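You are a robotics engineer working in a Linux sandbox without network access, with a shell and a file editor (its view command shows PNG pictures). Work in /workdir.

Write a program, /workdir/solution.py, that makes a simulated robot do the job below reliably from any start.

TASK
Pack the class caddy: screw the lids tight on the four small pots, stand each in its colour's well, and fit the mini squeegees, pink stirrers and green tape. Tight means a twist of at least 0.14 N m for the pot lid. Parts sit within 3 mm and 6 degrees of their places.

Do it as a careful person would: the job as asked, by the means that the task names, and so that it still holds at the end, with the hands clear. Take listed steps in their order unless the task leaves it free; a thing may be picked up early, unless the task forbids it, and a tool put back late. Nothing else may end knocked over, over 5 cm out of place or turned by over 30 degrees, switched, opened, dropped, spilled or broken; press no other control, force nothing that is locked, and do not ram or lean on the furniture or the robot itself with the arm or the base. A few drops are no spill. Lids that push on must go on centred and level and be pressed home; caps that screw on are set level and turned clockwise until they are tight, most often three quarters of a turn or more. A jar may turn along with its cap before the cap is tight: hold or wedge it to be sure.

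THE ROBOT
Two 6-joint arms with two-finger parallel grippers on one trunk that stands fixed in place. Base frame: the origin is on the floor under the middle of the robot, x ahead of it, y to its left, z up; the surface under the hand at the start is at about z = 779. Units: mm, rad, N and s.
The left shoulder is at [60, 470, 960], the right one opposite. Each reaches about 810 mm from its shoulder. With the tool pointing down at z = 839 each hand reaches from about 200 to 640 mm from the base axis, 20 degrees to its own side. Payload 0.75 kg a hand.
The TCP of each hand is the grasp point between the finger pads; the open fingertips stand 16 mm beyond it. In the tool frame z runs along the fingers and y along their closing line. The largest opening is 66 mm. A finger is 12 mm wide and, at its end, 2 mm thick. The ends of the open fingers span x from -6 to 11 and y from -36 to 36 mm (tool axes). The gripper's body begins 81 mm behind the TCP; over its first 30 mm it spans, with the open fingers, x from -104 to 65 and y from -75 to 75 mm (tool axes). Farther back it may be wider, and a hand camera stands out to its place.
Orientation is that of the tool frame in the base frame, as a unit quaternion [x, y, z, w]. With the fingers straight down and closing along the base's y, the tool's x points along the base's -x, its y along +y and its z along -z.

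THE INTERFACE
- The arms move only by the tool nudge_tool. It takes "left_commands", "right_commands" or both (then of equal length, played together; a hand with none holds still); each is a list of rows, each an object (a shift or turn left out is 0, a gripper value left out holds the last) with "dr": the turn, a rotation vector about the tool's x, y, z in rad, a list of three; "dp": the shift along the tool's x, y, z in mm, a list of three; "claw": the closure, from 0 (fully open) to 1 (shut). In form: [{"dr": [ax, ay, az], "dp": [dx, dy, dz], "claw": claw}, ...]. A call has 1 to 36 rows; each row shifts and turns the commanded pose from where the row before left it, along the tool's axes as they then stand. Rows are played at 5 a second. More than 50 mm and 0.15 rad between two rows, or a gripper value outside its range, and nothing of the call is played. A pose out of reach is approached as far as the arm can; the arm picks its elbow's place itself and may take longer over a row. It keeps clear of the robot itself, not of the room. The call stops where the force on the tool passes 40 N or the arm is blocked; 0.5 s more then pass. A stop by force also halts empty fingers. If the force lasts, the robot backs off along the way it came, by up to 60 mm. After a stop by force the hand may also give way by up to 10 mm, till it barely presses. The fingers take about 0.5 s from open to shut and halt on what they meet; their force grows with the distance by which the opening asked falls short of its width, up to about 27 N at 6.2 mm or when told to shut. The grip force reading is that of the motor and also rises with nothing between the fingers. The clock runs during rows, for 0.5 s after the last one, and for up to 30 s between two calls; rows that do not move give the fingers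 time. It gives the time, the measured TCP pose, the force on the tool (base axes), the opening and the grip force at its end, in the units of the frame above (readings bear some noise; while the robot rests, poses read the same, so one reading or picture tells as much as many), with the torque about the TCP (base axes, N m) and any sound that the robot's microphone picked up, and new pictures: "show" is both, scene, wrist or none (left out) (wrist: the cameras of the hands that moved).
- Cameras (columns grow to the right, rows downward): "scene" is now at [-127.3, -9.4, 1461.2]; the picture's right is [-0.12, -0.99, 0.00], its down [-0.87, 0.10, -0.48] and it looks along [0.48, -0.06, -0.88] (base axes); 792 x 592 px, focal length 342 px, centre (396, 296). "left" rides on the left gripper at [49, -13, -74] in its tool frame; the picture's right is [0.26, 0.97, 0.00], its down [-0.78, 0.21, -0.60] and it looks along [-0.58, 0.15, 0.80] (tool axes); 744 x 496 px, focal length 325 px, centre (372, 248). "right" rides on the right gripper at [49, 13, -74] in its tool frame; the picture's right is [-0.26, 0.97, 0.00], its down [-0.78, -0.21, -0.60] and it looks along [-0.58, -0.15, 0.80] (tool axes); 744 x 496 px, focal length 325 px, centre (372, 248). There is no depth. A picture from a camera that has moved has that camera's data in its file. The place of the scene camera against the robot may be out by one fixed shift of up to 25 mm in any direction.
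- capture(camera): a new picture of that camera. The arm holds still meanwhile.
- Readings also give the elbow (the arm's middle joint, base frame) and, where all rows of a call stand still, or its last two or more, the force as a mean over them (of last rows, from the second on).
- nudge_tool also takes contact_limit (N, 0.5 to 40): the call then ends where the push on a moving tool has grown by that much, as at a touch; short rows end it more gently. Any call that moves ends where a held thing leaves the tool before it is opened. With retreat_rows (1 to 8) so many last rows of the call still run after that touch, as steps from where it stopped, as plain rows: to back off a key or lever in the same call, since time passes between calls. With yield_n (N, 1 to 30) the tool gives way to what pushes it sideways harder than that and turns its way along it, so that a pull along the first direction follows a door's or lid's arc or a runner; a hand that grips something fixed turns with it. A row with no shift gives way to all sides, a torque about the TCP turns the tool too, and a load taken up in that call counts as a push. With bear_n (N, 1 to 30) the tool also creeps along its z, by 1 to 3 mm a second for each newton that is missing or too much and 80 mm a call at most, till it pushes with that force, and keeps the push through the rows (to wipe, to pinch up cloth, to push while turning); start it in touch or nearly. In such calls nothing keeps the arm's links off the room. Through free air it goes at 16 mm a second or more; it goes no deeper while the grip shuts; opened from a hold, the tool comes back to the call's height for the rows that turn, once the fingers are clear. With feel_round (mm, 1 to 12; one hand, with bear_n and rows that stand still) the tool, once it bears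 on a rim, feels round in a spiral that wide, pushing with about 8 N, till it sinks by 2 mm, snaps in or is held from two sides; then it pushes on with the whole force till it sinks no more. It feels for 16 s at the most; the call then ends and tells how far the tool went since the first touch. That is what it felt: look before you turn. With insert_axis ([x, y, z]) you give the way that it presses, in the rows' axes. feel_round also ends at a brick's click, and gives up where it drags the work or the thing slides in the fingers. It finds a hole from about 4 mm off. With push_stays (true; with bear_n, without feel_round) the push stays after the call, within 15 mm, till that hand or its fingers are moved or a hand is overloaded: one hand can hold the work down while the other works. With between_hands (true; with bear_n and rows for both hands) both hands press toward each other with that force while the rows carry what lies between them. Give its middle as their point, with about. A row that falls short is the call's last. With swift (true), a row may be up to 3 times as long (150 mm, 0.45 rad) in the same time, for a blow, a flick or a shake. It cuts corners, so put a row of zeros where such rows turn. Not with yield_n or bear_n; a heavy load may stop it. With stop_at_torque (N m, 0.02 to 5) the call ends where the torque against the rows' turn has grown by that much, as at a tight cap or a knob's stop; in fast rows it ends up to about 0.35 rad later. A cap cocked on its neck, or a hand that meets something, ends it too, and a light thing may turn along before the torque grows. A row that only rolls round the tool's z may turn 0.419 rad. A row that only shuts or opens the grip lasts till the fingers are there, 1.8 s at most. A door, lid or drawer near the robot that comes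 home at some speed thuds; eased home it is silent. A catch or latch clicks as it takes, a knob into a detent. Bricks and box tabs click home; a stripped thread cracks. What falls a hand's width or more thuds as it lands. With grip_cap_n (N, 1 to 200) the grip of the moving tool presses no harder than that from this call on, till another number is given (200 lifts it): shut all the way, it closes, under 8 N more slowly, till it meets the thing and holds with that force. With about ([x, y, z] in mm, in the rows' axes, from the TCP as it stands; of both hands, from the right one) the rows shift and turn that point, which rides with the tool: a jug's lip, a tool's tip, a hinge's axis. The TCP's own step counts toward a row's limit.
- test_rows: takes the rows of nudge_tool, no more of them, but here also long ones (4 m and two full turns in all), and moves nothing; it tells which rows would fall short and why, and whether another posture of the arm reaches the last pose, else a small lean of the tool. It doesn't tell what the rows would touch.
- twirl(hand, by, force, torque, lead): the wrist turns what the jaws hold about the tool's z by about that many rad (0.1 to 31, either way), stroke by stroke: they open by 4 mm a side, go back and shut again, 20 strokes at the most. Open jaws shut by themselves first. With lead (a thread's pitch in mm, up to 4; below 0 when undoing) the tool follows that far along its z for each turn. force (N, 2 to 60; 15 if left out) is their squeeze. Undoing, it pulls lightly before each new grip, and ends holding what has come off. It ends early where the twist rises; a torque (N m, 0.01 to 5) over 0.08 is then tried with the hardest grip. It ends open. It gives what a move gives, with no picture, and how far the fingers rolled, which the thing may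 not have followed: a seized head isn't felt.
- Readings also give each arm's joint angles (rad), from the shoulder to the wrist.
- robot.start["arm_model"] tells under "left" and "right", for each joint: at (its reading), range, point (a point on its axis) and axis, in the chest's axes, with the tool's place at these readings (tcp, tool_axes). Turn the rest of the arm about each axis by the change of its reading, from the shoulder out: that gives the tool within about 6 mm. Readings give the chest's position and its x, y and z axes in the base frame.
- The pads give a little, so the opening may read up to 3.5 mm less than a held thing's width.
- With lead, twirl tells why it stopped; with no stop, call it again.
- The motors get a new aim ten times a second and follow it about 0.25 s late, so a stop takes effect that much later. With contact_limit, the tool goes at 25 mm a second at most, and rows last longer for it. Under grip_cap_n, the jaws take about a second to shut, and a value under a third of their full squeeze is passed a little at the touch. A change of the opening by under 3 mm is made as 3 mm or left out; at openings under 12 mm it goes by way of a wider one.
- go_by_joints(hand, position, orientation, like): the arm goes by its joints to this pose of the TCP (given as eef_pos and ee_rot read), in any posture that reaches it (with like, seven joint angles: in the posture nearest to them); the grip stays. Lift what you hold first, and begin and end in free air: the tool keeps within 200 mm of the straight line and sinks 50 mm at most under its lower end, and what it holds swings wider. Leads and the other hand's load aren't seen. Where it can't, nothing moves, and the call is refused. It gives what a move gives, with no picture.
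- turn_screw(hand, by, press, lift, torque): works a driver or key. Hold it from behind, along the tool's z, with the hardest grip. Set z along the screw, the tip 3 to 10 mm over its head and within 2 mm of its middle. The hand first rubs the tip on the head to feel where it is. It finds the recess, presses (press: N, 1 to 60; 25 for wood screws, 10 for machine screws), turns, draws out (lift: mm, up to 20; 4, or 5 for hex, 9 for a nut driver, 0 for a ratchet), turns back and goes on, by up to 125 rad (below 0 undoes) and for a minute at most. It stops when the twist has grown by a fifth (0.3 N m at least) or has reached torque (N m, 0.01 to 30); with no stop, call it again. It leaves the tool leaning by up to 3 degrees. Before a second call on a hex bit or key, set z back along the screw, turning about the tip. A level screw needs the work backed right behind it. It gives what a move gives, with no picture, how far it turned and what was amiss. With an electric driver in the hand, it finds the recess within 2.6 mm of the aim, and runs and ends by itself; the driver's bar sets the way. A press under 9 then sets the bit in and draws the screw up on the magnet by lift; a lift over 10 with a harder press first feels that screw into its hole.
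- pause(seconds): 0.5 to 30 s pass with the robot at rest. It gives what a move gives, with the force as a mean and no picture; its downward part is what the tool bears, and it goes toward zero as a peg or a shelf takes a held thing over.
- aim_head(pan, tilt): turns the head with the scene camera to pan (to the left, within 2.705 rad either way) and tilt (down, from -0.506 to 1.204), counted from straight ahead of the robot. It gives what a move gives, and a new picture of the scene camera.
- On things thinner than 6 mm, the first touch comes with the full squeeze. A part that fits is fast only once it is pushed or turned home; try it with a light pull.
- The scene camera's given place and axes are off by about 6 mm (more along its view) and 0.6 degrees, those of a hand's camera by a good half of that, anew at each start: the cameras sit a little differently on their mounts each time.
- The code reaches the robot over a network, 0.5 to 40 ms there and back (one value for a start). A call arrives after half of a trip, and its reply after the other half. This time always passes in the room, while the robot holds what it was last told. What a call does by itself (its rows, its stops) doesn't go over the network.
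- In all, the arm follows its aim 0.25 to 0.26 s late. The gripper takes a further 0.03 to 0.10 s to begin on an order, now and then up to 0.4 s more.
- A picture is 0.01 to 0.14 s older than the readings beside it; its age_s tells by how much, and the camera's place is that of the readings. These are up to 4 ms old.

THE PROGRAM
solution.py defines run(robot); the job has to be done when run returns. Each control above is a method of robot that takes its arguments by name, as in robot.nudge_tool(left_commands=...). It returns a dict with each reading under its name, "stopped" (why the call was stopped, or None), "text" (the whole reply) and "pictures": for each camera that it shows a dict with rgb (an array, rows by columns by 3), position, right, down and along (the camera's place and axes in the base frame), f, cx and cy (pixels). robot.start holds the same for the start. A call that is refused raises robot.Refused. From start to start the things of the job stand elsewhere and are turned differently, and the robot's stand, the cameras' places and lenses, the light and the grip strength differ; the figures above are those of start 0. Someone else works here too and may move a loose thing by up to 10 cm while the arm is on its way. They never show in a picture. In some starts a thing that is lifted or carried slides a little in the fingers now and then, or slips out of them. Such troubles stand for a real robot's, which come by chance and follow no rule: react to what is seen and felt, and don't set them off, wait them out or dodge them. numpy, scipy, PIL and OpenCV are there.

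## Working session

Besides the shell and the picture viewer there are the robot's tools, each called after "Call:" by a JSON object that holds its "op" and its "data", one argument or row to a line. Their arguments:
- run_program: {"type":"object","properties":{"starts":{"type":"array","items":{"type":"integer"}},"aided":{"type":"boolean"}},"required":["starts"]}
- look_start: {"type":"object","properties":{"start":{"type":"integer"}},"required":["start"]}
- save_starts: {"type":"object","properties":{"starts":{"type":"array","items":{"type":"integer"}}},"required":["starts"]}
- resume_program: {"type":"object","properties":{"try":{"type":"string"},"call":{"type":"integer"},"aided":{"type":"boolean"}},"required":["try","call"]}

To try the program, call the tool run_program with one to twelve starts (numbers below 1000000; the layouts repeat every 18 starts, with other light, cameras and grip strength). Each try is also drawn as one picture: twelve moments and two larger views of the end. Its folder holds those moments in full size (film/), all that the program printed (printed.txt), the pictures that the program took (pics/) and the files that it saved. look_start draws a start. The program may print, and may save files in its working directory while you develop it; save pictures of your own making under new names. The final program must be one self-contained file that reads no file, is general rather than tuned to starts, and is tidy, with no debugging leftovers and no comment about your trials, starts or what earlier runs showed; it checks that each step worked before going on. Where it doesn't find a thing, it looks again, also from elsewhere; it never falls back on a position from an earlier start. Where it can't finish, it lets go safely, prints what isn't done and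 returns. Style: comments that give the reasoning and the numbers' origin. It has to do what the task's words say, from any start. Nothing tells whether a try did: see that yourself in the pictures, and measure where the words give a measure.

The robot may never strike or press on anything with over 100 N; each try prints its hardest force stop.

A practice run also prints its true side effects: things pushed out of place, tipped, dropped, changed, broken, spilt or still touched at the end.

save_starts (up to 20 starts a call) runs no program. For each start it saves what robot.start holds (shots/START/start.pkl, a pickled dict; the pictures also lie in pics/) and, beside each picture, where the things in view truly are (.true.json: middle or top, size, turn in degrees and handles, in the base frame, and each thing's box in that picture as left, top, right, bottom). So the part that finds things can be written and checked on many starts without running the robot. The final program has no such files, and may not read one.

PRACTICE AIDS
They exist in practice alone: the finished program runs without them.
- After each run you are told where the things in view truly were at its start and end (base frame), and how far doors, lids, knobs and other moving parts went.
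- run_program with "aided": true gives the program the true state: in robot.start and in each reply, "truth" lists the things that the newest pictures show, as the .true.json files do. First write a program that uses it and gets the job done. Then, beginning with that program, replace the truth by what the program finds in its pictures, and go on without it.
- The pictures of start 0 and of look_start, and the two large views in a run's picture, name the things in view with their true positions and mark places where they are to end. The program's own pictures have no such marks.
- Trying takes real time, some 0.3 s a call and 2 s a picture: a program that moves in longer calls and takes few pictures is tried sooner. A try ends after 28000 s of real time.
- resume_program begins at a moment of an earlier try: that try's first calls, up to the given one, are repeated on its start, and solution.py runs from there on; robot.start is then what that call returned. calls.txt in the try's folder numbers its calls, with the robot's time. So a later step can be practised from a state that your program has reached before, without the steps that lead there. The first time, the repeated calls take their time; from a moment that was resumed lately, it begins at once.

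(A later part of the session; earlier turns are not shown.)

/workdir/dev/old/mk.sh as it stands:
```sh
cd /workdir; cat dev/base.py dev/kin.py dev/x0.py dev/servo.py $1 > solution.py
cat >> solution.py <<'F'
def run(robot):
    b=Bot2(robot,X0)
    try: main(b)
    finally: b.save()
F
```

```bash
cd /workdir/dev/src; cat l_pack.py m_lids.py n_job.py
```

```text
# ---------------------------------------------------------------------------------------------
# Fitting things into the caddy
# ---------------------------------------------------------------------------------------------

def foot_in_sight(shape, arm, grasp):
    """A thin part whose foot leans away from the camera is hidden by its own head, and one that
    leans too far the other way points out of the picture."""
    lean = lean_of(grasp)
    return 15.0 * (lean < -0.2) + 8.0 * ((shape.grip_height + 8) * np.sin(lean) > 43)


def sight_caddy(view, world, seat):
    """Place the caddy as this view has it; False if it is not there. Marks near the seat count most,
    so that what is wrong with the arm's calibration is the same for the seat and the thing above it."""
    view = view.without(world.standing())
    weights = PAINTED * (0.2 + 1 / (1 + np.square(length(MARKS[:, :2] - origin(seat)[:2]) / 25)))
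    start = best_caddy_pose(view, world.caddy @ grid((-8, 8), (-8, 8), 1))
    fit = fit_caddy(view, world.caddy, [4, 4, 0.8, 0.004, 0.004, 0.02], start, (5, 4, 3, 2, 2), weights)
    if fit.support < GOOD_FIT or fit.count < 10:
        say('  caddy fit',fit.support,fit.count)
        return False
    world.set_caddy(fit.pose)
    return True


def check_seat(hands, view, thing):
    """A thin part can lean by 8 degrees in its slot, more than the task allows. That shows as a
    shift of its head; 0.065 for each mm of height is about 4 degrees."""
    thing.packed = False
    hands.sight(view, thing)
    miss = step_between(hands.world.caddy @ thing.seat, thing.pose)
    thing.packed = length(miss[:3]) < max(3, 0.065 * thing.shape.grip_height)
    say('  seat',thing.name,miss,thing.packed)


class Fitting:
    """Takes a thing to its seat: by eye as far as that goes, and then by feel.
    Heights are those of the thing's foot over the mouth of its hole, or the top of its peg."""

    # A hole has about 0.75 mm of play, and the arm lands as far astray by chance, so it may take a
    # few pecks. They spread along y, the camera's line of sight, where the picture tells least.
    PECKS = (0, 0, -1.2, 1.2, 0, -2.2, 2.2, -1.2, 1.2, 0)

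    def __init__(self, hands, things, seat):
        world = hands.world
        self.hands, self.world, self.seat = hands, world, seat
        preference = any_grip if things[0].seat is seat or things[0].shape.is_round else partial(foot_in_sight, things[0].shape)
        self.thing = hands.easiest(things, world.caddy @ seat, CADDY_TOP, preference)
        leg = hands.bring(self.thing, world.caddy @ seat, CADDY_TOP, preference)
        self.arm = leg.arm
        self.depth = PEG_HEIGHT if self.thing is world.tape else HOLE_DEPTH
        self.foot = shift(z=-self.thing.shape.grip_height)
        self.mouth = inverse(world.caddy) @ leg.pose @ self.foot @ shift(z=self.depth)  # turned as the arm likes it

    def tool_at(self, height, y=0.0):
        return self.world.caddy @ self.mouth @ shift(0, y, height) @ inverse(self.thing.grasp @ self.foot)

    def foot_place(self):
        return origin(inverse(self.world.caddy @ self.mouth) @ self.arm.pose @ self.thing.grasp @ self.foot)

    def aim(self):
        """Look from a height at which the hole shows: a thing that hangs straight hides it from low down."""
        height = np.interp(abs(lean_of(self.thing.grasp)), (0.1, 0.4), (26, 14))
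        self.world.travel(self.arm, self.arm.solve(self.tool_at(height)))
        view = hand_view(self.arm)
        self.hands.sight_load(view, self.arm)
        if not sight_caddy(view, self.world, self.seat):
            raise Setback("the caddy is not where it was seen")

    def goes_in(self, y):
        """One peck. On the rim, the 5 mm that the arm lacks make a push of some 8 N, which may swing
        the thing round in the fingers; hence each peck has a look of its own."""
        self.aim()
        self.arm.slide(self.tool_at(5, y))
        self.arm.slide(self.tool_at(-5.5, y))
        self.t.append(self.foot_place())
        return self.foot_place()[Z] < -3

    def goes_home(self, y):
        """The thing may give way in the fingers rather than go into the hole, so the picture decides."""
        grasp = self.thing.grasp
        for _ in range(2):
            self.arm.slide(self.tool_at(-self.depth - 2, y))
            self.hands.sight_load(hand_view(self.arm), self.arm, CADDY_TOP + 1.5)
            self.t+=['home', self.foot_place()]
            if self.foot_place()[Z] < -self.depth + 2.5:
                # With its foot hidden, only how far it has slid is seen better than before.
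                self.thing.grasp = grasp @ shift(z=step_between(grasp, self.thing.grasp)[Z])
                return True
            if self.foot_place()[Z] > -3 or length(self.foot_place()[:2]) > 4:
                break
        return False

    def run(self):
        arm, thing = self.arm, self.thing
        is_in = length(self.foot_place() + [0, 0, self.depth]) < 8
        self.t=[]
        for y in self.PECKS:
            if (is_in or self.goes_in(y)) and self.goes_home(y / 2):
                break
            is_in = False
            arm.slide(shift(z=8 - self.foot_place()[Z]) @ arm.pose)
        else:
            say(' ',*self.t,'lean %.2f'%lean_of(thing.grasp))
            self.hands.set_aside(arm)  # for a fresh grip
            raise Setback(f"the {thing.name} would not go into its place")
        say(' ',*self.t,'lean %.2f'%lean_of(thing.grasp))
        if not thing.shape.is_round:  # it stays as upright as it is let go
            arm.settle(self.tool_at(-self.depth - 0.5, y / 2), (1.2, 1, 4))
        say('  release',self.foot_place())
        thing.seat = self.seat
        self.hands.let_go(arm)
        thing.pose = self.world.caddy @ self.seat
        view = hand_view(arm)
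        sight_caddy(view, self.world, self.seat)  # it may have been nudged
        check_seat(self.hands, view, thing)
        if not thing.packed:
            raise Setback(f"the {thing.name} does not sit right")


# ---------------------------------------------------------------------------------------------
# Screwing the lids on
# ---------------------------------------------------------------------------------------------

LID_SET, LID_SEATED = 37.0, 33.0  # height of the lid's middle: set on the neck, and screwed down
STROKE = (-2.85, 2.85)  # of the wrist's roll; rising is clockwise, seen from above
PRESS = 7.0  # N, keeps the lid in its thread
TWIST = 0.28  # N m; twice what the task asks, as the reading of it is rough
FIRM_TWIST = 0.19  # still safely tight, if it is read several times running
SEAL = 0.5  # N m for each rad that a seated lid is turned on


def bearing(arm, poses):
    return np.arctan2(*(origin(poses) - arm.shoulder).T[[Y, X]])


def wound_back(arm, places, grasp):
    """The tool, straight down and with its wrist rolled back, that holds a round thing at a place."""
    grasp = shift(*origin(grasp)) @ UPRIGHT
    places = shift(*origin(places).T) @ turn(Z, bearing(arm, places) + np.pi / 2)
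    roll = np.nan_to_num(arm.solve(places @ inverse(grasp))[..., ROLL])
    return places @ turn(Z, roll - STROKE[0]) @ inverse(grasp)


def level_grip_by(twister):
    return lambda arm, grasp: 0.0 if arm is twister and abs(lean_of(grasp)) < 0.1 else np.inf


def over(pot, height):
    return pot.pose @ shift(z=height - pot.shape.grip_height)


class Lidder:
    """One hand sets the lid and runs it down. On the table the pot begins to turn along before
    the lid is tight, so it is then lifted by the lid and the other hand holds it for the rest."""

    def __init__(self, hands):
        self.hands, self.world = hands, hands.world

    def twisting_cost(self, arm, pot, places):
        """The cost of turning a lid all the way round, with the fingers straight down."""
        tools = shift(*origin(places)[:, :2].T, TABLE + LID_SEATED + 11) @ turn(Z, bearing(arm, places)) @ DOWN
        costs = strain(arm, np.stack([tools, shift(z=LOOK_BACK) @ tools]))
        boxes = self.world.obstacles(but=[pot])
        for i in np.flatnonzero(costs < np.inf):
            costs[i] += crowding(arm, (tools[i] @ spins(16))[:, None], 56, boxes)[0]
        return costs

    def prepare(self, pot):
        """See that the pot stands where an arm can twist its lid, and give that arm."""
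        world, hands = self.world, self.hands
        for _ in range(3):
            costs = [self.twisting_cost(arm, pot, pot.pose[None])[0] for arm in world.arms]
            if min(costs) < RELAY_COST / 2 and tilt_of(pot.pose) < 0.3:
                return world.arms[np.argmin(costs)]
            places, tolls = free_places(world, pot)
            tolls += apart(places, pot.pose) / 100
            tolls += np.min([self.twisting_cost(arm, pot, places) for arm in world.arms], 0)
            leg = hands.bring(pot, places[np.argmin(tolls)], TABLE, any_grip)
            hands.put_down(leg.arm, leg.pose)
        raise Setback(f"there is no room to turn a lid on the {pot.name}")

    def set_lid(self, arm, pot):
        world, hands = self.world, self.hands

        def tool_at(height):
            return wound_back(arm, over(pot, height), lid.grasp)

        lid = hands.easiest(world.lids, over(pot, LID_SET), TABLE, level_grip_by(arm))
        for _ in range(4):
            hands.bring(lid, over(pot, LID_SET), TABLE, level_grip_by(arm))
            # From straight above the lid would hide the pot, so the hand stands back from it.
            asides = shift(z=np.arange(0, 80, 10)) @ tool_at(LID_SET + 18) @ shift(x=-42)
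            free = gaps(asides, world.balls(arm), world.obstacles()).min(-1) > 8
            world.travel(arm, arm.solve(asides[np.argmax(free)]))
            view, planned = hand_view(arm), pot.pose
            hands.sight_load(view, arm)
            hands.sight(view, pot)
            if apart(planned, pot.pose) > 15 or tilt_of(pot.pose) > 0.3:
                raise Setback(f"the {pot.name} has been moved")
            world.travel(arm, arm.solve(tool_at(LID_SET + 16)))
            for _ in range(3):
                arm.slide(tool_at(LID_SET + 9))
                arm.slide(tool_at(LID_SET - 3))
                say('  set',origin(inverse(over(pot,LID_SET))@arm.pose@lid.grasp),'grasp',origin(lid.grasp),'%.2f'%lean_of(lid.grasp))
                if (arm.pose @ lid.grasp)[Z, 3] < over(pot, LID_SET + 2.5)[Z, 3]:  # on the rim it is 5 mm higher
                    return lid
            arm.slide(shift(z=9) @ arm.pose)
        raise Setback(f"the lid would not go onto the {pot.name}")

    @staticmethod
    def roll(arm, angle, press=0.0):
        """Roll the wrist alone, while the other joints keep their place and press along the tool."""
        torques = arm.jacobian(arm.q)[Z] * press / 1000
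        aim = arm.q + arm.lead(arm.q, np.tanh(2 * torques)) + torques / STIFFNESS
        arm.send([aim, np.r_[aim[:ROLL], angle]])

    def wind_back(self, arm):
        """Let go of the lid, roll back for another stroke and grip it again."""
        arm.relax()
        arm.grip(56)
        self.roll(arm, STROKE[0])
        arm.grip(0)
        self.hands.check_hold(arm)

    def run_down(self, arm):
        """Two strokes make 1.8 turns, and a lid is seated after about 1.2. The pot may be lifted
        by it once it has gone half of the way down."""
        before = arm.pose[Z, 3]
        self.roll(arm, STROKE[1], PRESS)
        for _ in range(3):
            self.wind_back(arm)
            self.roll(arm, STROKE[1], PRESS)
            say('  sank %.1f'%(before-arm.pose[Z,3]))
            if before - arm.pose[Z, 3] > (LID_SET - LID_SEATED) / 2:
                break
        arm.relax()

    def meeting(self, arm, pot):
        """The nearest and lowest place where the other hand can grip the pot from the side:
        the pot's place, and that hand's pose as seen from there."""
        world, holder = self.world, self.world.other(arm)
        heights = TABLE + SHUT_POT.grip_height + np.arange(70, 200, 20)
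        places = combine(grid((250, 600), (-250, 250), 50), shift(z=heights))
        twists = wound_back(arm, places, pot.grasp)
        costs = strain(arm, twists[None] @ turn(Z, -STROKE[0]))
        costs += apart(places, arm.pose) / 150 + (origin(places)[:, Z] - TABLE) / 40
        # The holder's fingers lie level, its camera below, its pads well under the lid's fingertips.
        headings = turn(Z, bearing(holder, places)[:, None] + np.linspace(-1.2, 1.2, 9))
        holds = shift(z=9 - SHUT_POT.grip_height) @ headings @ turn(Y, np.pi / 2) @ shift(z=-4)
        ways = places[:, None] @ holds @ shift(z=np.array([0, -35, -70]))[:, None, None]
        costs = costs[:, None] + strain(holder, ways)
        for place, heading in zip(*np.unravel_index(np.argsort(costs, None), costs.shape)):
            if costs[place, heading] == np.inf:
                break
            way, twister = ways[:, place, heading], world.arm_boxes(arm, arm.solve(twists[place]))
            if (gaps(way, hand_balls(OPEN), world.obstacles()).min() > 15 and gaps(way, BODY_BALLS, twister).min() > 15
                    and gaps(twists[place] @ spins(8), world.balls(arm), world.obstacles()).min() > 15):
                return places[place], holds[place, heading]
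        raise Setback("the hands have no room to meet")

    def twist_by(self, arm, angle):
        """Roll on, and give the wrist's torque: the mean of its reading and of what its lag says."""
        if arm.q[ROLL] + angle > STROKE[1]:
            self.wind_back(arm)
        self.roll(arm, arm.q[ROLL] + angle)
        reading = -np.dot(arm.reply[arm.side + "_ft_torque"], arm.pose[:3, Z])
        return (reading + (arm.aim_q[ROLL] - arm.q[ROLL]) * STIFFNESS[ROLL]) / 2

    def twist_tight(self, arm, pot, friction):
        twists = [0.0]
        # A weak grip may slip a little short of TWIST, and the lid would then walk out of the fingers.
        while twists[-1] < TWIST and min(twists[-4:]) < FIRM_TWIST:
            if len(twists) > 50:
                raise Setback(f"the lid of the {pot.name} does not get tight")
            twists.append(self.twist_by(arm, np.clip(0.7 * (TWIST - twists[-1]) / SEAL, 0.1, 0.3)) - friction)
        say('  twists',np.array(twists[1:]),'friction %.2f'%friction)
        arm.relax()

    def tighten(self, arm, pot):
        world, holder = self.world, self.world.other(arm)
        place, hold = self.meeting(arm, pot)
        arm.slide(shift(z=15) @ arm.pose)
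        world.travel(arm, arm.solve(wound_back(arm, place, pot.grasp)))
        self.hands.sight_load(hand_view(arm), arm)
        arm.slide(wound_back(arm, place, pot.grasp))
        friction = np.mean([self.twist_by(arm, 0.1) for _ in range(3)])  # the wrist's own, as it turns freely
        hold = shift(*origin(arm.pose @ pot.grasp)) @ hold
        holder.grip(OPEN)
        world.travel(holder, holder.solve(hold @ shift(z=-70)))
        holder.slide(hold @ shift(z=-35))
        holder.settle(hold, 1.8)
        holder.grip(0)
        if not holder.holds(OPEN_POT):
            if holder.width < 5 and arm.holds(LID):  # there is nothing under the lid
                arm.load = Thing("lid", LID)
                arm.load.pose, arm.load.grasp = over(pot, LID_SET), pot.grasp
                world.lids.append(arm.load)
                pot.reshape(OPEN_POT)
                pot.grasp = None
            raise Setback(f"the {holder.side} hand missed the {pot.name}")
        self.twist_tight(arm, pot, friction)
        pot.tight = True
        holder.grip(OPEN)
        holder.slide(holder.pose @ shift(z=-70))
        world.park(holder)

    def shut(self, pot):
        world, hands = self.world, self.hands
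        if pot.pose is None:
            raise Setback(f"the {pot.name} is not in sight")
        arm = self.prepare(pot)
        if pot.shape is OPEN_POT:
            lid = self.set_lid(arm, pot)
            world.lids.remove(lid)
            pot.reshape(SHUT_POT)
            arm.load, pot.grasp = pot, lid.grasp
            self.run_down(arm)
        else:
            hands.bring(pot, pot.pose, TABLE, level_grip_by(arm))
        self.tighten(arm, pot)
        hands.put_down(arm, Leg(world, pot, world.caddy @ pot.seats[0], CADDY_TOP, any_grip, rest=True).pose)


# ---------------------------------------------------------------------------------------------
# The job
# ---------------------------------------------------------------------------------------------

class Job:
    TRIES, ROUNDS = 5, 2

    def __init__(self, robot):
        self.world = World([Arm(robot, side) for side in ("left", "right")])
        self.survey = Survey(robot, self.world)
        self.hands = Hands(self.world, self.survey)
        self.lidder = Lidder(self.hands)
        self.setbacks = (Setback, robot.Refused)
        self.inspected = False

    def open_steps(self):
        """The steps that are not done, in the task's order: their names, and what to call."""
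        world = self.world
        steps = [(f"tighten a lid on the {pot.name}", partial(self.lidder.shut, pot))
                 for pot in world.pots if not pot.tight]
        for things in [[pot] for pot in world.pots] + [world.squeegees, world.stirrers, [world.tape]]:
            steps += [(f"fit a {things[0].name} at {origin(seat)[X]:+.0f} mm", partial(self.pack, things, seat))
                      for seat in things[0].seats if not any(thing.packed and thing.seat is seat for thing in things)]
        return steps + [("inspect the caddy", self.inspect)] * (not self.inspected)

    def pack(self, things, seat):
        if things[0].kind == "pot" and not things[0].tight:
            raise Setback("its lid is not tight")
        self.inspected = False
        there = [thing for thing in things if thing.seat is seat]
        Fitting(self.hands, there or [thing for thing in things if thing.seat is None], seat).run()

    def inspect(self):
        """Look at each half of the caddy from above, as fitting one thing may have jogged another."""
        world = self.world
        packed = [thing for thing in world.things if thing.packed]
        for side in -1, 1:
            middle = shift(side * CADDY_SIZE[X] / 4, 15)
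            view = world.look_down_on(origin(world.caddy @ middle), world.arms, (200, 260))
            if not sight_caddy(view, world, middle):
                raise Setback("the caddy is not where it was seen")
            for thing in packed:
                if thing.seat is not None and side * origin(thing.seat)[X] > 0:
                    check_seat(self.hands, view, thing)
        if not all(thing.packed for thing in packed):
            raise Setback("not everything sits right")
        self.inspected = True

    def attempt(self, name, *actions):
        """Do some actions. After a setback the hands back off, the empty one first, as it may
        be holding what the other one carries."""
        try:
            for action in actions:
                action()
            return True
        except self.setbacks as setback:
            print(f"{name}: {setback}")
            say('SETBACK',[f.name for f in traceback.extract_tb(setback.__traceback__)][2:])
        for arm in sorted(self.world.arms, key=lambda arm: arm.load is not None):
            try:
                self.hands.back_off(arm)
            except self.setbacks as setback:
                print(f"backing off: {setback}")
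        return False

    def work(self):
        failures = Counter()
        for allowed in self.TRIES * np.arange(1, self.ROUNDS + 1):
            while steps := [step for step in self.open_steps() if failures[step[0]] < allowed]:
                name, action = steps[0]
                say(name)
                failures[name] += not self.attempt(name, self.survey.update, action)
            self.survey.false_leads.clear()

    def clear_hands(self):
        for arm in self.world.arms:
            if arm.load is not None:
                self.hands.set_aside(arm)
            self.world.park(arm)

    def run(self):
        for arm in self.world.arms:
            arm.agree_on_aim()
        if any(self.attempt("find the caddy", self.survey.begin) for _ in range(self.TRIES)):
            self.work()
        any(self.attempt("clear the hands", self.clear_hands) for _ in range(self.TRIES))
        for name, _ in self.open_steps():
            print("Not done:", name)


def run(robot):
    Job(robot).run()
```

```bash
cd /workdir; cat dev/mk.sh; cat dev/wrap.py; cat /tmp/ed.py; cat dev/plan_dry.py; ls dev dev/exp; sh dev/mk.sh; wc solution.py
```

```text
cd /workdir; cat dev/src/*.py dev/wrap.py "$@" > solution.py; python3 -c "import solution"


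# ===== development only =====
import pickle, time as _time, traceback
np.set_printoptions(precision=2, suppress=True, linewidth=200)
import builtins
_notes=[]
def print(*a): _notes.append(' '.join(map(str,a)))
class Spy:
    def __init__(s,robot):
        s._r=robot; s.log=[]; s.start=robot.start; s.Refused=robot.Refused; s.world=None; s.notes=[]; s.last=robot.start
        s._add('start',{},robot.start)
    def _add(s,name,args,r):
        d={k:v for k,v in r.items() if k not in('pictures','text')}
        d['pictures']={c:{**{k:v for k,v in p.items() if k!='rgb'},'jpg':cv2.imencode('.png',p['rgb'],[cv2.IMWRITE_PNG_COMPRESSION,1])[1]} for c,p in r.get('pictures',{}).items()}
        d['more']=[l for l in r.get('text','').split('\n') if not l.startswith(('left_','right_','chest','head pan','time:','left joints','right joints'))]
        d['name']=name; d['args']={k:(len(v) if k.endswith('commands') else v) for k,v in args.items()}
        w=s.world
        if w is not None:
            d['arms']={a.side:dict(q=a.q.copy(),aim_q=a.aim_q.copy(),errors=a.errors.copy(),width=a.width) for a in w.arms}
            d['world']=dict(caddy=w.caddy,block=w.block,things=[(t.kind,t.colour,t.shape is SHUT_POT,t.pose,t.grasp,t.seat) for t in w.things])
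        d['stack']=[f.name for f in traceback.extract_stack()[:-2] if f.name not in('<module>','call')][-7:]
        s.log.append(d)
        if 'time' in r: s.last=r
        if r.get('stopped'): print('   !! call',len(s.log)-1,r['stopped'][:150])
        for l in d['more']:
            if 'thud' in l or 'crack' in l or 'sound' in l or 'click' in l: print('   !! call',len(s.log)-1,l[:150])
    def __getattr__(s,name):
        def call(**k):
            r=getattr(s._r,name)(**k); s._add(name,k,r); return r
        return call
SPY=None
_winit=World.__init__
def _w(self,arms): _winit(self,arms); SPY.world=self
World.__init__=_w
def truth(name,r=None): return [t for t in (r or SPY.last).get('truth',[]) if name in t['name']]
def say(*a): print('[%d %.0f]'%(len(SPY.log)-1,SPY.last['time']),*a)
_run=globals().get('run')
def run(robot):
    global SPY
    SPY=Spy(robot); t=_time.process_time()
    try: (globals().get('main') or _run)(SPY)
    finally:
        pickle.dump(SPY.log,open('log.pkl','wb')); say('end; cpu %.0f'%(_time.process_time()-t),'pictures',sum(len(d['pictures']) for d in SPY.log))
        open('notes.txt','w').write('\n'.join(_notes)+'\n'); builtins.print('setbacks',sum('SETBACK' in n for n in _notes),'not done',sum('Not done' in n for n in _notes))
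def fill_from_truth(w,T):
    P=lambda t,z:shift(t['centre'][0],t['centre'][1],z)@turn(Z,np.radians(t['yaw']))
    for kind,L in(('pot lid',w.lids),('squeegee',w.squeegees),('stirrer',w.stirrers),('tape',[w.tape])):
        for x,t in zip(L,[t for t in T if kind in t['name']]): x.pose=P(t,t['centre'][2]-t['size'][2]/2+x.shape.grip_height)
    for x in w.pots:
        for t in T:
            if x.colour+' paste' in t['name']: x.pose=P(t,TABLE+17)
    for t in T:
        if 'block' in t['name']: w.block=P(t,808)

def sub(f,a,b,n=1):
    p='/workdir/dev/src/'+f;s=open(p).read();assert a in s,(f,a);s=s.replace(a,b) if n==0 else s.replace(a,b,n);open(p,'w').write(s)
def between(f,a,b,new):
    p='/workdir/dev/src/'+f;s=open(p).read();i=s.index(a);j=s.index(b,i) if b else len(s);open(p,'w').write(s[:i]+new+s[j:])
# plan_dry.py drag layouts... : the planner's routes for the packing, with the pots in their wells
__name__='x'
exec(open('/workdir/dev/plan_world.py').read())
class FH(Hands):
    def pick(s,arm,thing,tool):
        arm.q=arm.solve(tool);thing.grasp=inverse(tool)@thing.pose
        g=thing.grasp;lean=lean_of(g);thing.grasp=shift(g[0,3],0,g[2,3])@turn(Y,lean)@UPRIGHT;arm.load=thing;arm.width=thing.shape.width-1.2;thing.slot=None;s.txt+=' %s%+.2f'%(arm.side[0].upper(),lean)
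    def put_down(s,arm,pose):
        t=arm.load;t.pose=pose;t.grasp=arm.load=None;s.txt+='>'
drag=float(sys.argv[1])
for n in map(int,sys.argv[2:]):
    w=world_for(n);h=FH(w,None);h.txt='';t0=time.time();c=origin(w.caddy).round();w.caddy=w.caddy@shift(y=-drag);w.lids=[]
    for p in w.pots: p.reshape(SHUT_POT);p.seat=p.seats[0]
    w.set_caddy(w.caddy)
    for ts,i in [(w.squeegees,0),(w.squeegees,1),(w.stirrers,0),(w.stirrers,1),([w.tape],0)]:
      ts=[t for t in ts if t.seat is None];seat=ts[0].seats[i]
      h.txt+=' |'+ts[0].name[:2];pref=any_grip if ts[0].shape.is_round else partial(foot_in_sight,ts[0].shape)
      try:
        t=h.easiest(ts,w.caddy@seat,801,pref);leg=h.bring(t,w.caddy@seat,801,pref);h.txt+=' c%.0f'%leg.cost
        t.pose=leg.pose;t.seat=seat;t.grasp=leg.arm.load=None
      except Setback as e:
        h.txt+=' FAIL'
        for a in w.arms: a.load=None
    print(n,c[:2],h.txt,flush=True)
dev:
aims.py
data.py
exp
final.py
load.py
mk.sh
mont.py
old
parts.py
plan_dry.py
plan_world.py
see.py
shapefit.py
src
trace.py
wrap.py
zoom.py

dev/exp:
aim.py
band.py
collect.py
keep.py
one.py
pin.py
strip.py
 1928 11441 96685 solution.py
```

Call:
{"op": "run_program", "data": {
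  "starts": [18,19,22,23],
  "aided": true
}}

```text
start 18: the program ran to its end; ended at 3170 s after 2186 calls; force stops 2, the hardest at 44 N; side effects: kit pot white is still touched; picture: runs/033_start18/film.png
truly, at the start (base frame, mm): class caddy middle [438.0, 44.0, 800.0], turned -97.0 degrees; red paste pot middle [280.0, 167.0, 797.0], turned 171.0 degrees; yellow paste pot middle [415.0, 285.0, 797.0], turned -96.0 degrees; white paste pot middle [312.0, 288.0, 797.0], turned -155.0 degrees; blue paste pot middle [489.0, 253.0, 797.0], turned -1.0 degrees; mini squeegee middle [400.0, -193.0, 810.0], turned -100.0 degrees; paddle stirrer middle [390.0, -249.0, 826.0], turned -100.0 degrees; mini squeegee middle [449.0, -202.0, 810.0], turned -100.0 degrees; paddle stirrer middle [439.0, -258.0, 826.0], turned -100.0 degrees; green tape roll middle [266.0, -225.0, 786.0], turned -122.0 degrees; pot lid middle [281.0, 90.0, 785.0], turned -164.0 degrees; pot lid middle [219.0, -5.0, 785.0], turned -126.0 degrees; pot lid middle [235.0, 234.0, 785.0], turned 173.0 degrees; pot lid middle [279.0, -95.0, 785.0], turned -61.0 degrees; drying block middle [421.0, -221.0, 793.0], turned -100.0 degrees; backing sheet middle [672.0, 110.0, 779.0], its own corners [[522.0, 340.0, 779.0], [522.0, -120.0, 779.0], [822.0, -120.0, 779.0], [822.0, 340.0, 779.0]], 100% lying open
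truly, at the end (base frame, mm): class caddy middle [442.0, 42.0, 800.0], turned -99.0 degrees; red paste pot middle [327.0, -223.0, 797.0], turned 70.0 degrees; yellow paste pot middle [354.0, -173.0, 797.0], turned 167.0 degrees; white paste pot middle [200.0, -267.0, 799.0], turned -146.0 degrees; blue paste pot middle [279.0, -198.0, 797.0], turned 160.0 degrees; mini squeegee middle [493.0, 129.0, 812.0], turned -99.0 degrees; paddle stirrer middle [464.0, -66.0, 828.0], turned 81.0 degrees; mini squeegee middle [487.0, 80.0, 812.0], turned 81.0 degrees; paddle stirrer middle [469.0, -31.0, 828.0], turned -97.0 degrees; green tape roll middle [478.0, 21.0, 808.0], turned 74.0 degrees; pot lid middle [281.0, 90.0, 785.0], turned -164.0 degrees; pot lid middle [219.0, -5.0, 785.0], turned -126.0 degrees; pot lid middle [235.0, 234.0, 785.0], turned 173.0 degrees; pot lid middle [281.0, -67.0, 785.0], turned -63.0 degrees; drying block middle [420.0, -222.0, 793.0], turned -101.0 degrees; screen transfer middle [703.0, -450.0, 789.0], its own corners [[556.0, -222.0, 789.0], [556.0, -679.0, 789.0], [850.0, -679.0, 789.0], [850.0, -222.0, 789.0]], 99% lying open
setbacks 90 not done 8

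start 19: the program ran to its end; ended at 2398 s after 2344 calls; force stops 0; side effects: none; picture: runs/033_start19/film.png
truly, at the start (base frame, mm): class caddy middle [465.0, -65.0, 800.0], turned -90.0 degrees; red paste pot middle [334.0, 108.0, 797.0], turned -61.0 degrees; yellow paste pot middle [480.0, 191.0, 797.0], turned -166.0 degrees; white paste pot middle [347.0, 184.0, 797.0], turned 91.0 degrees; blue paste pot middle [461.0, 118.0, 797.0], turned -71.0 degrees; mini squeegee middle [383.0, -259.0, 810.0], turned -94.0 degrees; paddle stirrer middle [379.0, -316.0, 826.0], turned -94.0 degrees; mini squeegee middle [433.0, -263.0, 810.0], turned -94.0 degrees; paddle stirrer middle [428.0, -320.0, 826.0], turned -94.0 degrees; green tape roll middle [547.0, -300.0, 787.0], turned 97.0 degrees; pot lid middle [315.0, 6.0, 785.0], turned 123.0 degrees; pot lid middle [331.0, -161.0, 785.0], turned -115.0 degrees; pot lid middle [305.0, -301.0, 785.0], turned 82.0 degrees; pot lid middle [449.0, -395.0, 785.0], turned -136.0 degrees; drying block middle [406.0, -285.0, 793.0], turned -94.0 degrees
truly, at the end (base frame, mm): class caddy middle [465.0, -65.0, 800.0], turned -90.0 degrees; red paste pot middle [477.0, -348.0, 797.0], turned 79.0 degrees; yellow paste pot middle [527.0, -323.0, 797.0], turned 144.0 degrees; white paste pot middle [428.0, -249.0, 826.0], turned 75.0 degrees; blue paste pot middle [325.0, -249.0, 797.0], turned 148.0 degrees; mini squeegee middle [504.0, 31.0, 812.0], turned -90.0 degrees; paddle stirrer middle [503.0, -133.0, 828.0], turned -90.0 degrees; mini squeegee middle [502.0, -21.0, 812.0], turned 90.0 degrees; paddle stirrer middle [502.0, -169.0, 829.0], turned -90.0 degrees; green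 tape roll middle [503.0, -81.0, 808.0], turned 50.0 degrees; pot lid middle [315.0, 6.0, 785.0], turned 123.0 degrees; pot lid middle [331.0, -161.0, 785.0], turned -115.0 degrees; pot lid middle [305.0, -301.0, 785.0], turned 82.0 degrees; pot lid middle [449.0, -395.0, 785.0], turned -136.0 degrees; drying block middle [406.0, -286.0, 793.0], turned -94.0 degrees
setbacks 80 not done 8

start 22: the program ran to its end; ended at 2565 s after 2196 calls; force stops 4, the hardest at 72 N; side effects: none; picture: runs/033_start22/film.png
truly, at the start (base frame, mm): class caddy middle [533.0, -71.0, 800.0], turned -100.0 degrees; red paste pot middle [384.0, -208.0, 797.0], turned 99.0 degrees; yellow paste pot middle [564.0, 140.0, 797.0], turned 117.0 degrees; white paste pot middle [394.0, 189.0, 797.0], turned 161.0 degrees; blue paste pot middle [388.0, 106.0, 797.0], turned -32.0 degrees; mini squeegee middle [490.0, -262.0, 810.0], turned -94.0 degrees; paddle stirrer middle [487.0, -319.0, 826.0], turned -94.0 degrees; mini squeegee middle [540.0, -266.0, 810.0], turned -94.0 degrees; paddle stirrer middle [537.0, -322.0, 826.0], turned -94.0 degrees; green tape roll middle [416.0, -302.0, 786.0], turned -116.0 degrees; pot lid middle [392.0, 11.0, 785.0], turned -66.0 degrees; pot lid middle [337.0, -108.0, 785.0], turned -168.0 degrees; pot lid middle [406.0, -105.0, 785.0], turned 79.0 degrees; pot lid middle [402.0, -439.0, 785.0], turned 20.0 degrees; drying block middle [514.0, -288.0, 793.0], turned -94.0 degrees
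truly, at the end (base frame, mm): class caddy middle [532.0, -72.0, 800.0], turned -100.0 degrees; red paste pot middle [403.0, -377.0, 797.0], turned 36.0 degrees; yellow paste pot middle [428.0, -328.0, 797.0], turned 81.0 degrees; white paste pot middle [380.0, -302.0, 797.0], turned 159.0 degrees; blue paste pot middle [430.0, -277.0, 797.0], turned 159.0 degrees; mini squeegee middle [585.0, 15.0, 812.0], turned -100.0 degrees; paddle stirrer middle [552.0, -180.0, 828.0], turned 80.0 degrees; mini squeegee middle [578.0, -34.0, 812.0], turned -100.0 degrees; paddle stirrer middle [557.0, -146.0, 828.0], turned -99.0 degrees; green tape roll middle [566.0, -94.0, 808.0], turned -110.0 degrees; pot lid middle [392.0, 11.0, 785.0], turned -66.0 degrees; pot lid middle [337.0, -108.0, 785.0], turned -168.0 degrees; pot lid middle [406.0, -105.0, 785.0], turned 79.0 degrees; pot lid middle [402.0, -439.0, 785.0], turned 20.0 degrees; drying block middle [514.0, -288.0, 793.0], turned -93.0 degrees
setbacks 86 not done 8

start 23: the program ran to its end; ended at 3642 s after 2885 calls; force stops 0; side effects: none; picture: runs/033_start23/film.png
truly, at the start (base frame, mm): class caddy middle [426.0, 33.0, 800.0], turned -86.0 degrees; red paste pot middle [250.0, 214.0, 797.0], turned 46.0 degrees; yellow paste pot middle [443.0, 212.0, 797.0], turned -74.0 degrees; white paste pot middle [444.0, 290.0, 797.0], turned -117.0 degrees; blue paste pot middle [362.0, 224.0, 797.0], turned -128.0 degrees; mini squeegee middle [409.0, -151.0, 810.0], turned -86.0 degrees; paddle stirrer middle [413.0, -208.0, 826.0], turned -86.0 degrees; mini squeegee middle [459.0, -148.0, 810.0], turned -86.0 degrees; paddle stirrer middle [463.0, -205.0, 826.0],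 turned -86.0 degrees; green tape roll middle [313.0, -201.0, 786.0], turned 175.0 degrees; pot lid middle [275.0, 127.0, 785.0], turned -1.0 degrees; pot lid middle [247.0, 50.0, 785.0], turned 98.0 degrees; pot lid middle [305.0, -28.0, 785.0], turned -135.0 degrees; pot lid middle [266.0, -123.0, 785.0], turned -77.0 degrees; drying block middle [436.0, -174.0, 793.0], turned -86.0 degrees
truly, at the end (base frame, mm): class caddy middle [427.0, 34.0, 800.0], turned -86.0 degrees; red paste pot middle [255.0, 1.0, 797.0], turned -120.0 degrees; yellow paste pot middle [332.0, -199.0, 797.0], turned -116.0 degrees; white paste pot middle [356.0, -148.0, 797.0], turned -99.0 degrees; blue paste pot middle [330.0, -99.0, 797.0], turned -22.0 degrees; mini squeegee middle [459.0, 131.0, 812.0], turned -86.0 degrees; paddle stirrer middle [472.0, -67.0, 828.0], turned 93.0 degrees; mini squeegee middle [461.0, 81.0, 812.0], turned -86.0 degrees; paddle stirrer middle [469.0, -31.0, 828.0], turned -85.0 degrees; green tape roll middle [466.0, 21.0, 808.0], turned 47.0 degrees; pot lid middle [275.0, 127.0, 785.0], turned -1.0 degrees; pot lid middle [247.0, 50.0, 785.0], turned 98.0 degrees; pot lid middle [305.0, -28.0, 785.0], turned -135.0 degrees; pot lid middle [266.0, -123.0, 785.0], turned -77.0 degrees; drying block middle [437.0, -175.0, 793.0], turned -86.0 degrees; screen transfer middle [703.0, -450.0, 789.0], its own corners [[556.0, -222.0, 789.0], [556.0, -679.0, 789.0], [850.0, -679.0, 789.0], [850.0, -222.0, 789.0]], 99% lying open
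setbacks 87 not done 8
```

```bash
cd /workdir; head -30 runs/033_start19/notes.txt; grep -h '!!' runs/033_start22/notes.txt runs/033_start18/notes.txt; for s in 18 19 22 23; do grep -v '^\[' runs/033_start$s/notes.txt | sed 's/\(red\|yellow\|white\|blue\)/C/g' | sort | uniq -c | sort -rn | head -8; echo; done
```

```text
[60 114] tighten a lid on the red pot
tighten a lid on the red pot: there is no room to turn a lid on the red pot
[115 182] SETBACK ['prepare']
[121 188] tighten a lid on the red pot
tighten a lid on the red pot: there is no room to turn a lid on the red pot
[168 237] SETBACK ['prepare']
[174 242] tighten a lid on the red pot
tighten a lid on the red pot: there is no room to turn a lid on the red pot
[220 288] SETBACK ['prepare']
[226 294] tighten a lid on the red pot
tighten a lid on the red pot: there is no room to turn a lid on the red pot
[270 339] SETBACK ['prepare']
[276 345] tighten a lid on the red pot
tighten a lid on the red pot: there is no room to turn a lid on the red pot
[324 394] SETBACK ['prepare']
[330 399] tighten a lid on the yellow pot
tighten a lid on the yellow pot: there is no room to turn a lid on the yellow pot
[396 471] SETBACK ['prepare']
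[402 477] tighten a lid on the yellow pot
tighten a lid on the yellow pot: there is no room to turn a lid on the yellow pot
[446 520] SETBACK ['prepare']
[452 525] tighten a lid on the yellow pot
tighten a lid on the yellow pot: there is no room to turn a lid on the yellow pot
[500 571] SETBACK ['prepare']
[506 576] tighten a lid on the yellow pot
tighten a lid on the yellow pot: there is no room to turn a lid on the yellow pot
[551 621] SETBACK ['prepare']
[557 627] tighten a lid on the yellow pot
tighten a lid on the yellow pot: there is no room to turn a lid on the yellow pot
[604 672] SETBACK ['prepare']
   !! call 324 stopped in row 2 (right hand): the force on the tool passed its limit at 43 N (the readings are from after the stop); the commanded pose is now the me
   !! call 348 stopped in row 2 (right hand): the force on the tool passed its limit at 51 N (the readings are from after the stop); the commanded pose is now the me
   !! call 372 stopped in row 2 (right hand): the force on the tool passed its limit at 72 N (the readings are from after the stop); the commanded pose is now the me
   !! call 396 stopped in row 2 (right hand): the force on the tool passed its limit at 55 N (the readings are from after the stop); the commanded pose is now the me
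   !! call 732 stopped in row 5 (right hand): the held thing left the tool; the commanded pose is now the measured one
   !! call 732 heard: thud
   !! call 218 stopped in row 2 (right hand): the force on the tool passed its limit at 44 N (the readings are from after the stop); the commanded pose is now the me
   !! call 364 stopped in row 9 (right hand): the force on the tool passed its limit at 40 N (the readings are from after the stop); the commanded pose is now the me
     25 backing off: the left arm does not reach there
     19 tighten a lid on the C pot: the C pot is not where it was seen
     10 fit a C pot at -90 mm: its lid is not tight
     10 fit a C pot at -30 mm: its lid is not tight
     10 fit a C pot at +90 mm: its lid is not tight
     10 fit a C pot at +30 mm: its lid is not tight
      9 tighten a lid on the C pot: no grip takes the C pot to its place
      5 tighten a lid on the C pot: the fingers met something on their way to the C pot

     34 tighten a lid on the C pot: there is no room to turn a lid on the C pot
     10 fit a C pot at -90 mm: its lid is not tight
     10 fit a C pot at -30 mm: its lid is not tight
     10 fit a C pot at +90 mm: its lid is not tight
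     10 fit a C pot at +30 mm: its lid is not tight
      4 tighten a lid on the C pot: no grip takes the C pot to its place
      4 Not done: tighten a lid on the C pot
      1 tighten a lid on the C pot: the C pot is not in the right hand

     26 tighten a lid on the C pot: there is no room to turn a lid on the C pot
     26 backing off: the left arm does not reach there
     10 fit a C pot at -90 mm: its lid is not tight
     10 fit a C pot at -30 mm: its lid is not tight
     10 fit a C pot at +90 mm: its lid is not tight
     10 fit a C pot at +30 mm: its lid is not tight
      7 tighten a lid on the C pot: no grip takes the C pot to its place
      4 fit a squeegee at -45 mm: no grip takes the squeegee to its place

     31 tighten a lid on the C pot: there is no room to turn a lid on the C pot
     10 fit a C pot at -90 mm: its lid is not tight
     10 fit a C pot at -30 mm: its lid is not tight
     10 fit a C pot at +90 mm: its lid is not tight
     10 fit a C pot at +30 mm: its lid is not tight
      8 tighten a lid on the C pot: the C pot is not where it was seen
      5 fit a squeegee at -45 mm: no grip takes the squeegee to its place
      4 Not done: tighten a lid on the C pot
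```

```bash
cd /workdir; cat dev/trace.py; sed -n 1,40p runs/033_start22/notes.txt | cut -c1-220 | tail -28; python3 dev/trace.py 033_start22 316 330
```

```text
# trace.py run a b : calibrated tool pose, aim lead, force
exec(open('/workdir/dev/load.py').read())
L=loadlog(sys.argv[1])
for i in range(int(sys.argv[2]),int(sys.argv[3])+1):
    r=L[i];sides=[k[:-9] for k in r['args'] if k.endswith('commands')]
    if not sides: print(i,r['name'],'.'.join(r['stack'][-3:]));continue
    s=sides[0];a=arm_at(L,i,s);n=L[min(i+1,len(L)-1)]['arms'][s];aq=r['arms'][s]['aim_q']
    print(i,s[0],'.'.join(r['stack'][-5:-2])[-24:],r['args'][s+'_commands'],origin(a.pose).round(1),'lead',((aq-a.q)*1000).round().astype(int),'F',np.array(r[s+'_force']).round().astype(int),'w',a.width)
[268 334] tighten a lid on the red pot
tighten a lid on the red pot: the red pot is not where it was seen
[273 341] SETBACK ['prepare', 'bring', 'pick', 'sight']
[279 347] tighten a lid on the yellow pot
   !! call 324 stopped in row 2 (right hand): the force on the tool passed its limit at 43 N (the readings are from after the stop); the commanded pose is now the me
tighten a lid on the yellow pot: stopped in row 2 (right hand): the force on the tool passed its limit at 43 N (the readings are from after the stop); the commanded pose is now the measured one
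[324 419] SETBACK ['prepare', 'put_down', 'slide', 'follow', 'send', 'play']
[329 423] tighten a lid on the yellow pot
   !! call 348 stopped in row 2 (right hand): the force on the tool passed its limit at 51 N (the readings are from after the stop); the commanded pose is now the me
tighten a lid on the yellow pot: stopped in row 2 (right hand): the force on the tool passed its limit at 51 N (the readings are from after the stop); the commanded pose is now the measured one
[348 465] SETBACK ['prepare', 'put_down', 'slide', 'follow', 'send', 'play']
[353 469] tighten a lid on the yellow pot
   !! call 372 stopped in row 2 (right hand): the force on the tool passed its limit at 72 N (the readings are from after the stop); the commanded pose is now the me
tighten a lid on the yellow pot: stopped in row 2 (right hand): the force on the tool passed its limit at 72 N (the readings are from after the stop); the commanded pose is now the measured one
[372 514] SETBACK ['prepare', 'put_down', 'slide', 'follow', 'send', 'play']
[377 519] tighten a lid on the yellow pot
   !! call 396 stopped in row 2 (right hand): the force on the tool passed its limit at 55 N (the readings are from after the stop); the commanded pose is now the me
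tighten a lid on the yellow pot: stopped in row 2 (right hand): the force on the tool passed its limit at 55 N (the readings are from after the stop); the commanded pose is now the measured one
[396 563] SETBACK ['prepare', 'put_down', 'slide', 'follow', 'send', 'play']
[401 567] tighten a lid on the yellow pot
tighten a lid on the yellow pot: there is no room to turn a lid on the yellow pot
[439 612] SETBACK ['prepare']
[445 618] tighten a lid on the white pot
tighten a lid on the white pot: there is no room to turn a lid on the white pot
[508 691] SETBACK ['prepare']
[514 696] tighten a lid on the white pot
tighten a lid on the white pot: there is no room to turn a lid on the white pot
[563 745] SETBACK ['prepare']
316 r pick.slide.follow 2 [378.7 -48.8 823.1] lead [ -4 -10   7  -1  -9   1] F [0 1 4] w 64.4
317 r settle.slide.follow 2 [378.4 -49.3 805.1] lead [-4 -9  4  5 -7 -3] F [1 0 4] w 64.4
318 r prepare.bring.pick 2 [378.1 -49.3 804.1] lead [-3 -9  0  0 -3 -1] F [3 4 6] w 42.6
319 r pick.slide.follow 1 [379.1 -49.3 819.8] lead [ -2 -41 -11   0   0   1] F [ 2  2 -7] w 42.6
320 r put_down.travel.follow 2 [379.4 -48.9 854.2] lead [ -2 -40 -14   1   4   1] F [ 1  2 -7] w 42.6
321 r put_down.travel.follow 13 [ 405.5 -373.3  853.8] lead [ -4 -31   4  -1  -7   3] F [10  3 -4] w 42.6
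322 r put_down.travel.follow 2 [ 412.2 -372.6  838.4] lead [ -2  29  12  -5 -13   9] F [-8 -1 36] w 42.6
323 capture prepare.put_down.hand_view
324 r put_down.slide.follow 2 [ 416.3 -370.7  832. ] lead [ -5  52  18   4 -20  -3] F [-2  0 -2] w 42.6
325 l run.work.attempt 1 [ 362.3  410.6 1074.2] lead [ -1 -18  -1  -1  -3  -1] F [ 2 -1  2] w 51.6
326 go_by_joints attempt.back_off.agree_on_aim
327 r run.work.attempt 1 [ 416.2 -370.7  832.2] lead [ 1  0  1 -3 -3  5] F [-3  0 -3] w 42.6
328 r back_off.slide.follow 4 [ 420.1 -370.   875. ] lead [ 1 -9 -7 -1  0  1] F [ 1  1 -8] w 42.6
329 go_by_joints attempt.back_off.agree_on_aim
330 r park.travel.follow 9 [ 367.3 -406.6 1070.9] lead [ -3 -22 -17   0   4   4] F [ 1  0 -5] w 42.6
```

```bash
cd /workdir; sed -n 1,60p runs/033_start18/notes.txt | cut -c1-200; python3 dev/trace.py 033_start18 210 222;  python3 dev/trace.py 033_start18 358 368
```

```text
[67 121] tighten a lid on the red pot
tighten a lid on the red pot: there is no room to turn a lid on the red pot
[117 178] SETBACK ['prepare']
[123 183] tighten a lid on the red pot
tighten a lid on the red pot: the red pot is not where it was seen
[128 190] SETBACK ['prepare', 'bring', 'pick', 'sight']
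[134 196] tighten a lid on the red pot
tighten a lid on the red pot: the red pot is not where it was seen
[144 210] SETBACK ['prepare', 'bring', 'pick', 'sight']
[150 216] tighten a lid on the red pot
tighten a lid on the red pot: the red pot is not where it was seen
[160 231] SETBACK ['prepare', 'bring', 'pick', 'sight']
[166 236] tighten a lid on the red pot
tighten a lid on the red pot: the red pot is not where it was seen
[177 253] SETBACK ['prepare', 'bring', 'pick', 'sight']
[183 258] tighten a lid on the yellow pot
   !! call 218 stopped in row 2 (right hand): the force on the tool passed its limit at 44 N (the readings are from after the stop); the commanded pose is now the me
tighten a lid on the yellow pot: stopped in row 2 (right hand): the force on the tool passed its limit at 44 N (the readings are from after the stop); the commanded pose is now the measured one
[218 304] SETBACK ['prepare', 'put_down', 'slide', 'follow', 'send', 'play']
[223 309] tighten a lid on the yellow pot
tighten a lid on the yellow pot: the yellow pot is not where it was seen
[256 349] SETBACK ['prepare', 'bring', 'pick', 'sight']
[262 355] tighten a lid on the yellow pot
tighten a lid on the yellow pot: the yellow pot is not in sight
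[277 385] SETBACK []
[283 390] tighten a lid on the yellow pot
tighten a lid on the yellow pot: the yellow pot is not in sight
[298 422] SETBACK []
[304 427] tighten a lid on the yellow pot
tighten a lid on the yellow pot: the yellow pot is not in sight
[319 458] SETBACK []
[325 463] tighten a lid on the white pot
   !! call 364 stopped in row 9 (right hand): the force on the tool passed its limit at 40 N (the readings are from after the stop); the commanded pose is now the me
tighten a lid on the white pot: stopped in row 9 (right hand): the force on the tool passed its limit at 40 N (the readings are from after the stop); the commanded pose is now the measured one
[364 536] SETBACK ['prepare', 'bring', 'pick', 'travel', 'follow', 'send', 'play']
[370 541] tighten a lid on the white pot
tighten a lid on the white pot: no grip takes the white pot to its place
[385 572] SETBACK ['prepare', 'bring', '__init__', 'best_route']
[391 578] tighten a lid on the white pot
tighten a lid on the white pot: no grip takes the white pot to its place
[406 609] SETBACK ['prepare', 'bring', '__init__', 'best_route']
[412 615] tighten a lid on the white pot
tighten a lid on the white pot: no grip takes the white pot to its place
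[427 646] SETBACK ['prepare', 'bring', '__init__', 'best_route']
[433 651] tighten a lid on the white pot
tighten a lid on the white pot: no grip takes the white pot to its place
[448 682] SETBACK ['prepare', 'bring', '__init__', 'best_route']
[454 688] tighten a lid on the blue pot
tighten a lid on the blue pot: the blue pot is not where it was seen
[493 755] SETBACK ['prepare', 'bring', 'pick', 'sight']
[499 761] tighten a lid on the blue pot
tighten a lid on the blue pot: the blue pot is not where it was seen
[517 796] SETBACK ['prepare', 'bring', 'pick', 'sight']
[523 802] tighten a lid on the blue pot
tighten a lid on the blue pot: the blue pot is not where it was seen
[541 840] SETBACK ['prepare', 'bring', 'pick', 'sight']
[547 845] tighten a lid on the blue pot
tighten a lid on the blue pot: the blue pot is not where it was seen
[565 880] SETBACK ['prepare', 'bring', 'pick', 'sight']
[571 886] tighten a lid on the blue pot
210 r pick.slide.follow 2 [305.7  -1.2 823.3] lead [ -3  -6   3   0 -10   0] F [1 2 3] w 64.4
211 r settle.slide.follow 2 [305.3  -1.3 803.8] lead [ -3 -10   5   4 -11   1] F [0 0 3] w 64.4
212 r prepare.bring.pick 2 [305.9  -1.1 803.1] lead [ -1 -10   2   2  -4   1] F [0 1 4] w 42.3
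213 r pick.slide.follow 1 [305.5  -1.  817.4] lead [ -1 -42 -15  -1   3   1] F [ 2  2 -6] w 42.3
214 r put_down.travel.follow 2 [305.6  -1.5 872.9] lead [ -3 -37 -22  -1  10  -1] F [ 0  1 -7] w 42.3
215 r put_down.travel.follow 15 [ 329.7 -225.2  874.5] lead [ -1 -25  -1  -4  -3   6] F [ 9  8 -2] w 42.3
216 r put_down.travel.follow 2 [ 333.7 -222.2  838.1] lead [  2  30   9  -2 -17   4] F [-4 -4 35] w 42.6
217 capture prepare.put_down.hand_view
218 r put_down.slide.follow 2 [ 336.9 -217.7  837.1] lead [ 19  66  11 -36 -22  47] F [3 3 2] w 43.1
219 l run.work.attempt 1 [ 365.6  411.  1071.1] lead [ -2 -18  -4   1   0  -7] F [-1  0 -1] w 51.5
220 go_by_joints attempt.back_off.agree_on_aim
221 r run.work.attempt 1 [ 336.8 -217.7  837.1] lead [ 0  0  0 -1  0  1] F [-1  0  0] w 43.1
222 r back_off.slide.follow 4 [ 338.4 -216.1  877.3] lead [  0 -14 -12  -2   2   5] F [ 0  0 -8] w 43.1
358 l settle.slide.follow 4 [ 281.6 -180.3  837.5] lead [ 5 29 19 -2 14  3] F [-1  0 19] w 42.3
359 l put_down.let_go.relax 2 [ 281.6 -180.2  837.8] lead [  0 -25  -8   0   0  -1] F [-1  1 -1] w 42.3
360 l prepare.put_down.let_go 2 [ 281.2 -180.4  837.9] lead [  0 -24 -10   8   2 -10] F [ 3 -8 -2] w 51.5
361 l let_go.slide.follow 5 [ 272.9 -149.   871.7] lead [  1 -40  -4   5   2  -8] F [  7 -18  -4] w 51.5
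362 l park.travel.follow 17 [ 366.3  408.6 1071.6] lead [  5 -18  -2   2   4   1] F [10 -2  2] w 51.5
363 r prepare.bring.pick 2 [ 367.6 -414.8 1073.5] lead [  3 -13  -6  -3  -2   1] F [2 0 1] w 64.4
364 r pick.travel.follow 9 [ 290.8 -201.9  863.8] lead [ 50  12  29   8 -70  26] F [-2 -2 -5] w 64.4
365 l run.work.attempt 1 [ 365.8  408.9 1071.2] lead [  5 -18  -4   0   4   2] F [1 0 0] w 51.5
366 go_by_joints attempt.back_off.agree_on_aim
367 r run.work.attempt 1 [ 291.2 -201.9  864.3] lead [ 1  1  1  0 -1  0] F [-1 -1 -5] w 64.4
368 r work.attempt.back_off 2 [ 291.3 -201.8  864.3] lead [ 1  0  2  0 -1  0] F [ 0 -1 -4] w 64.4
```

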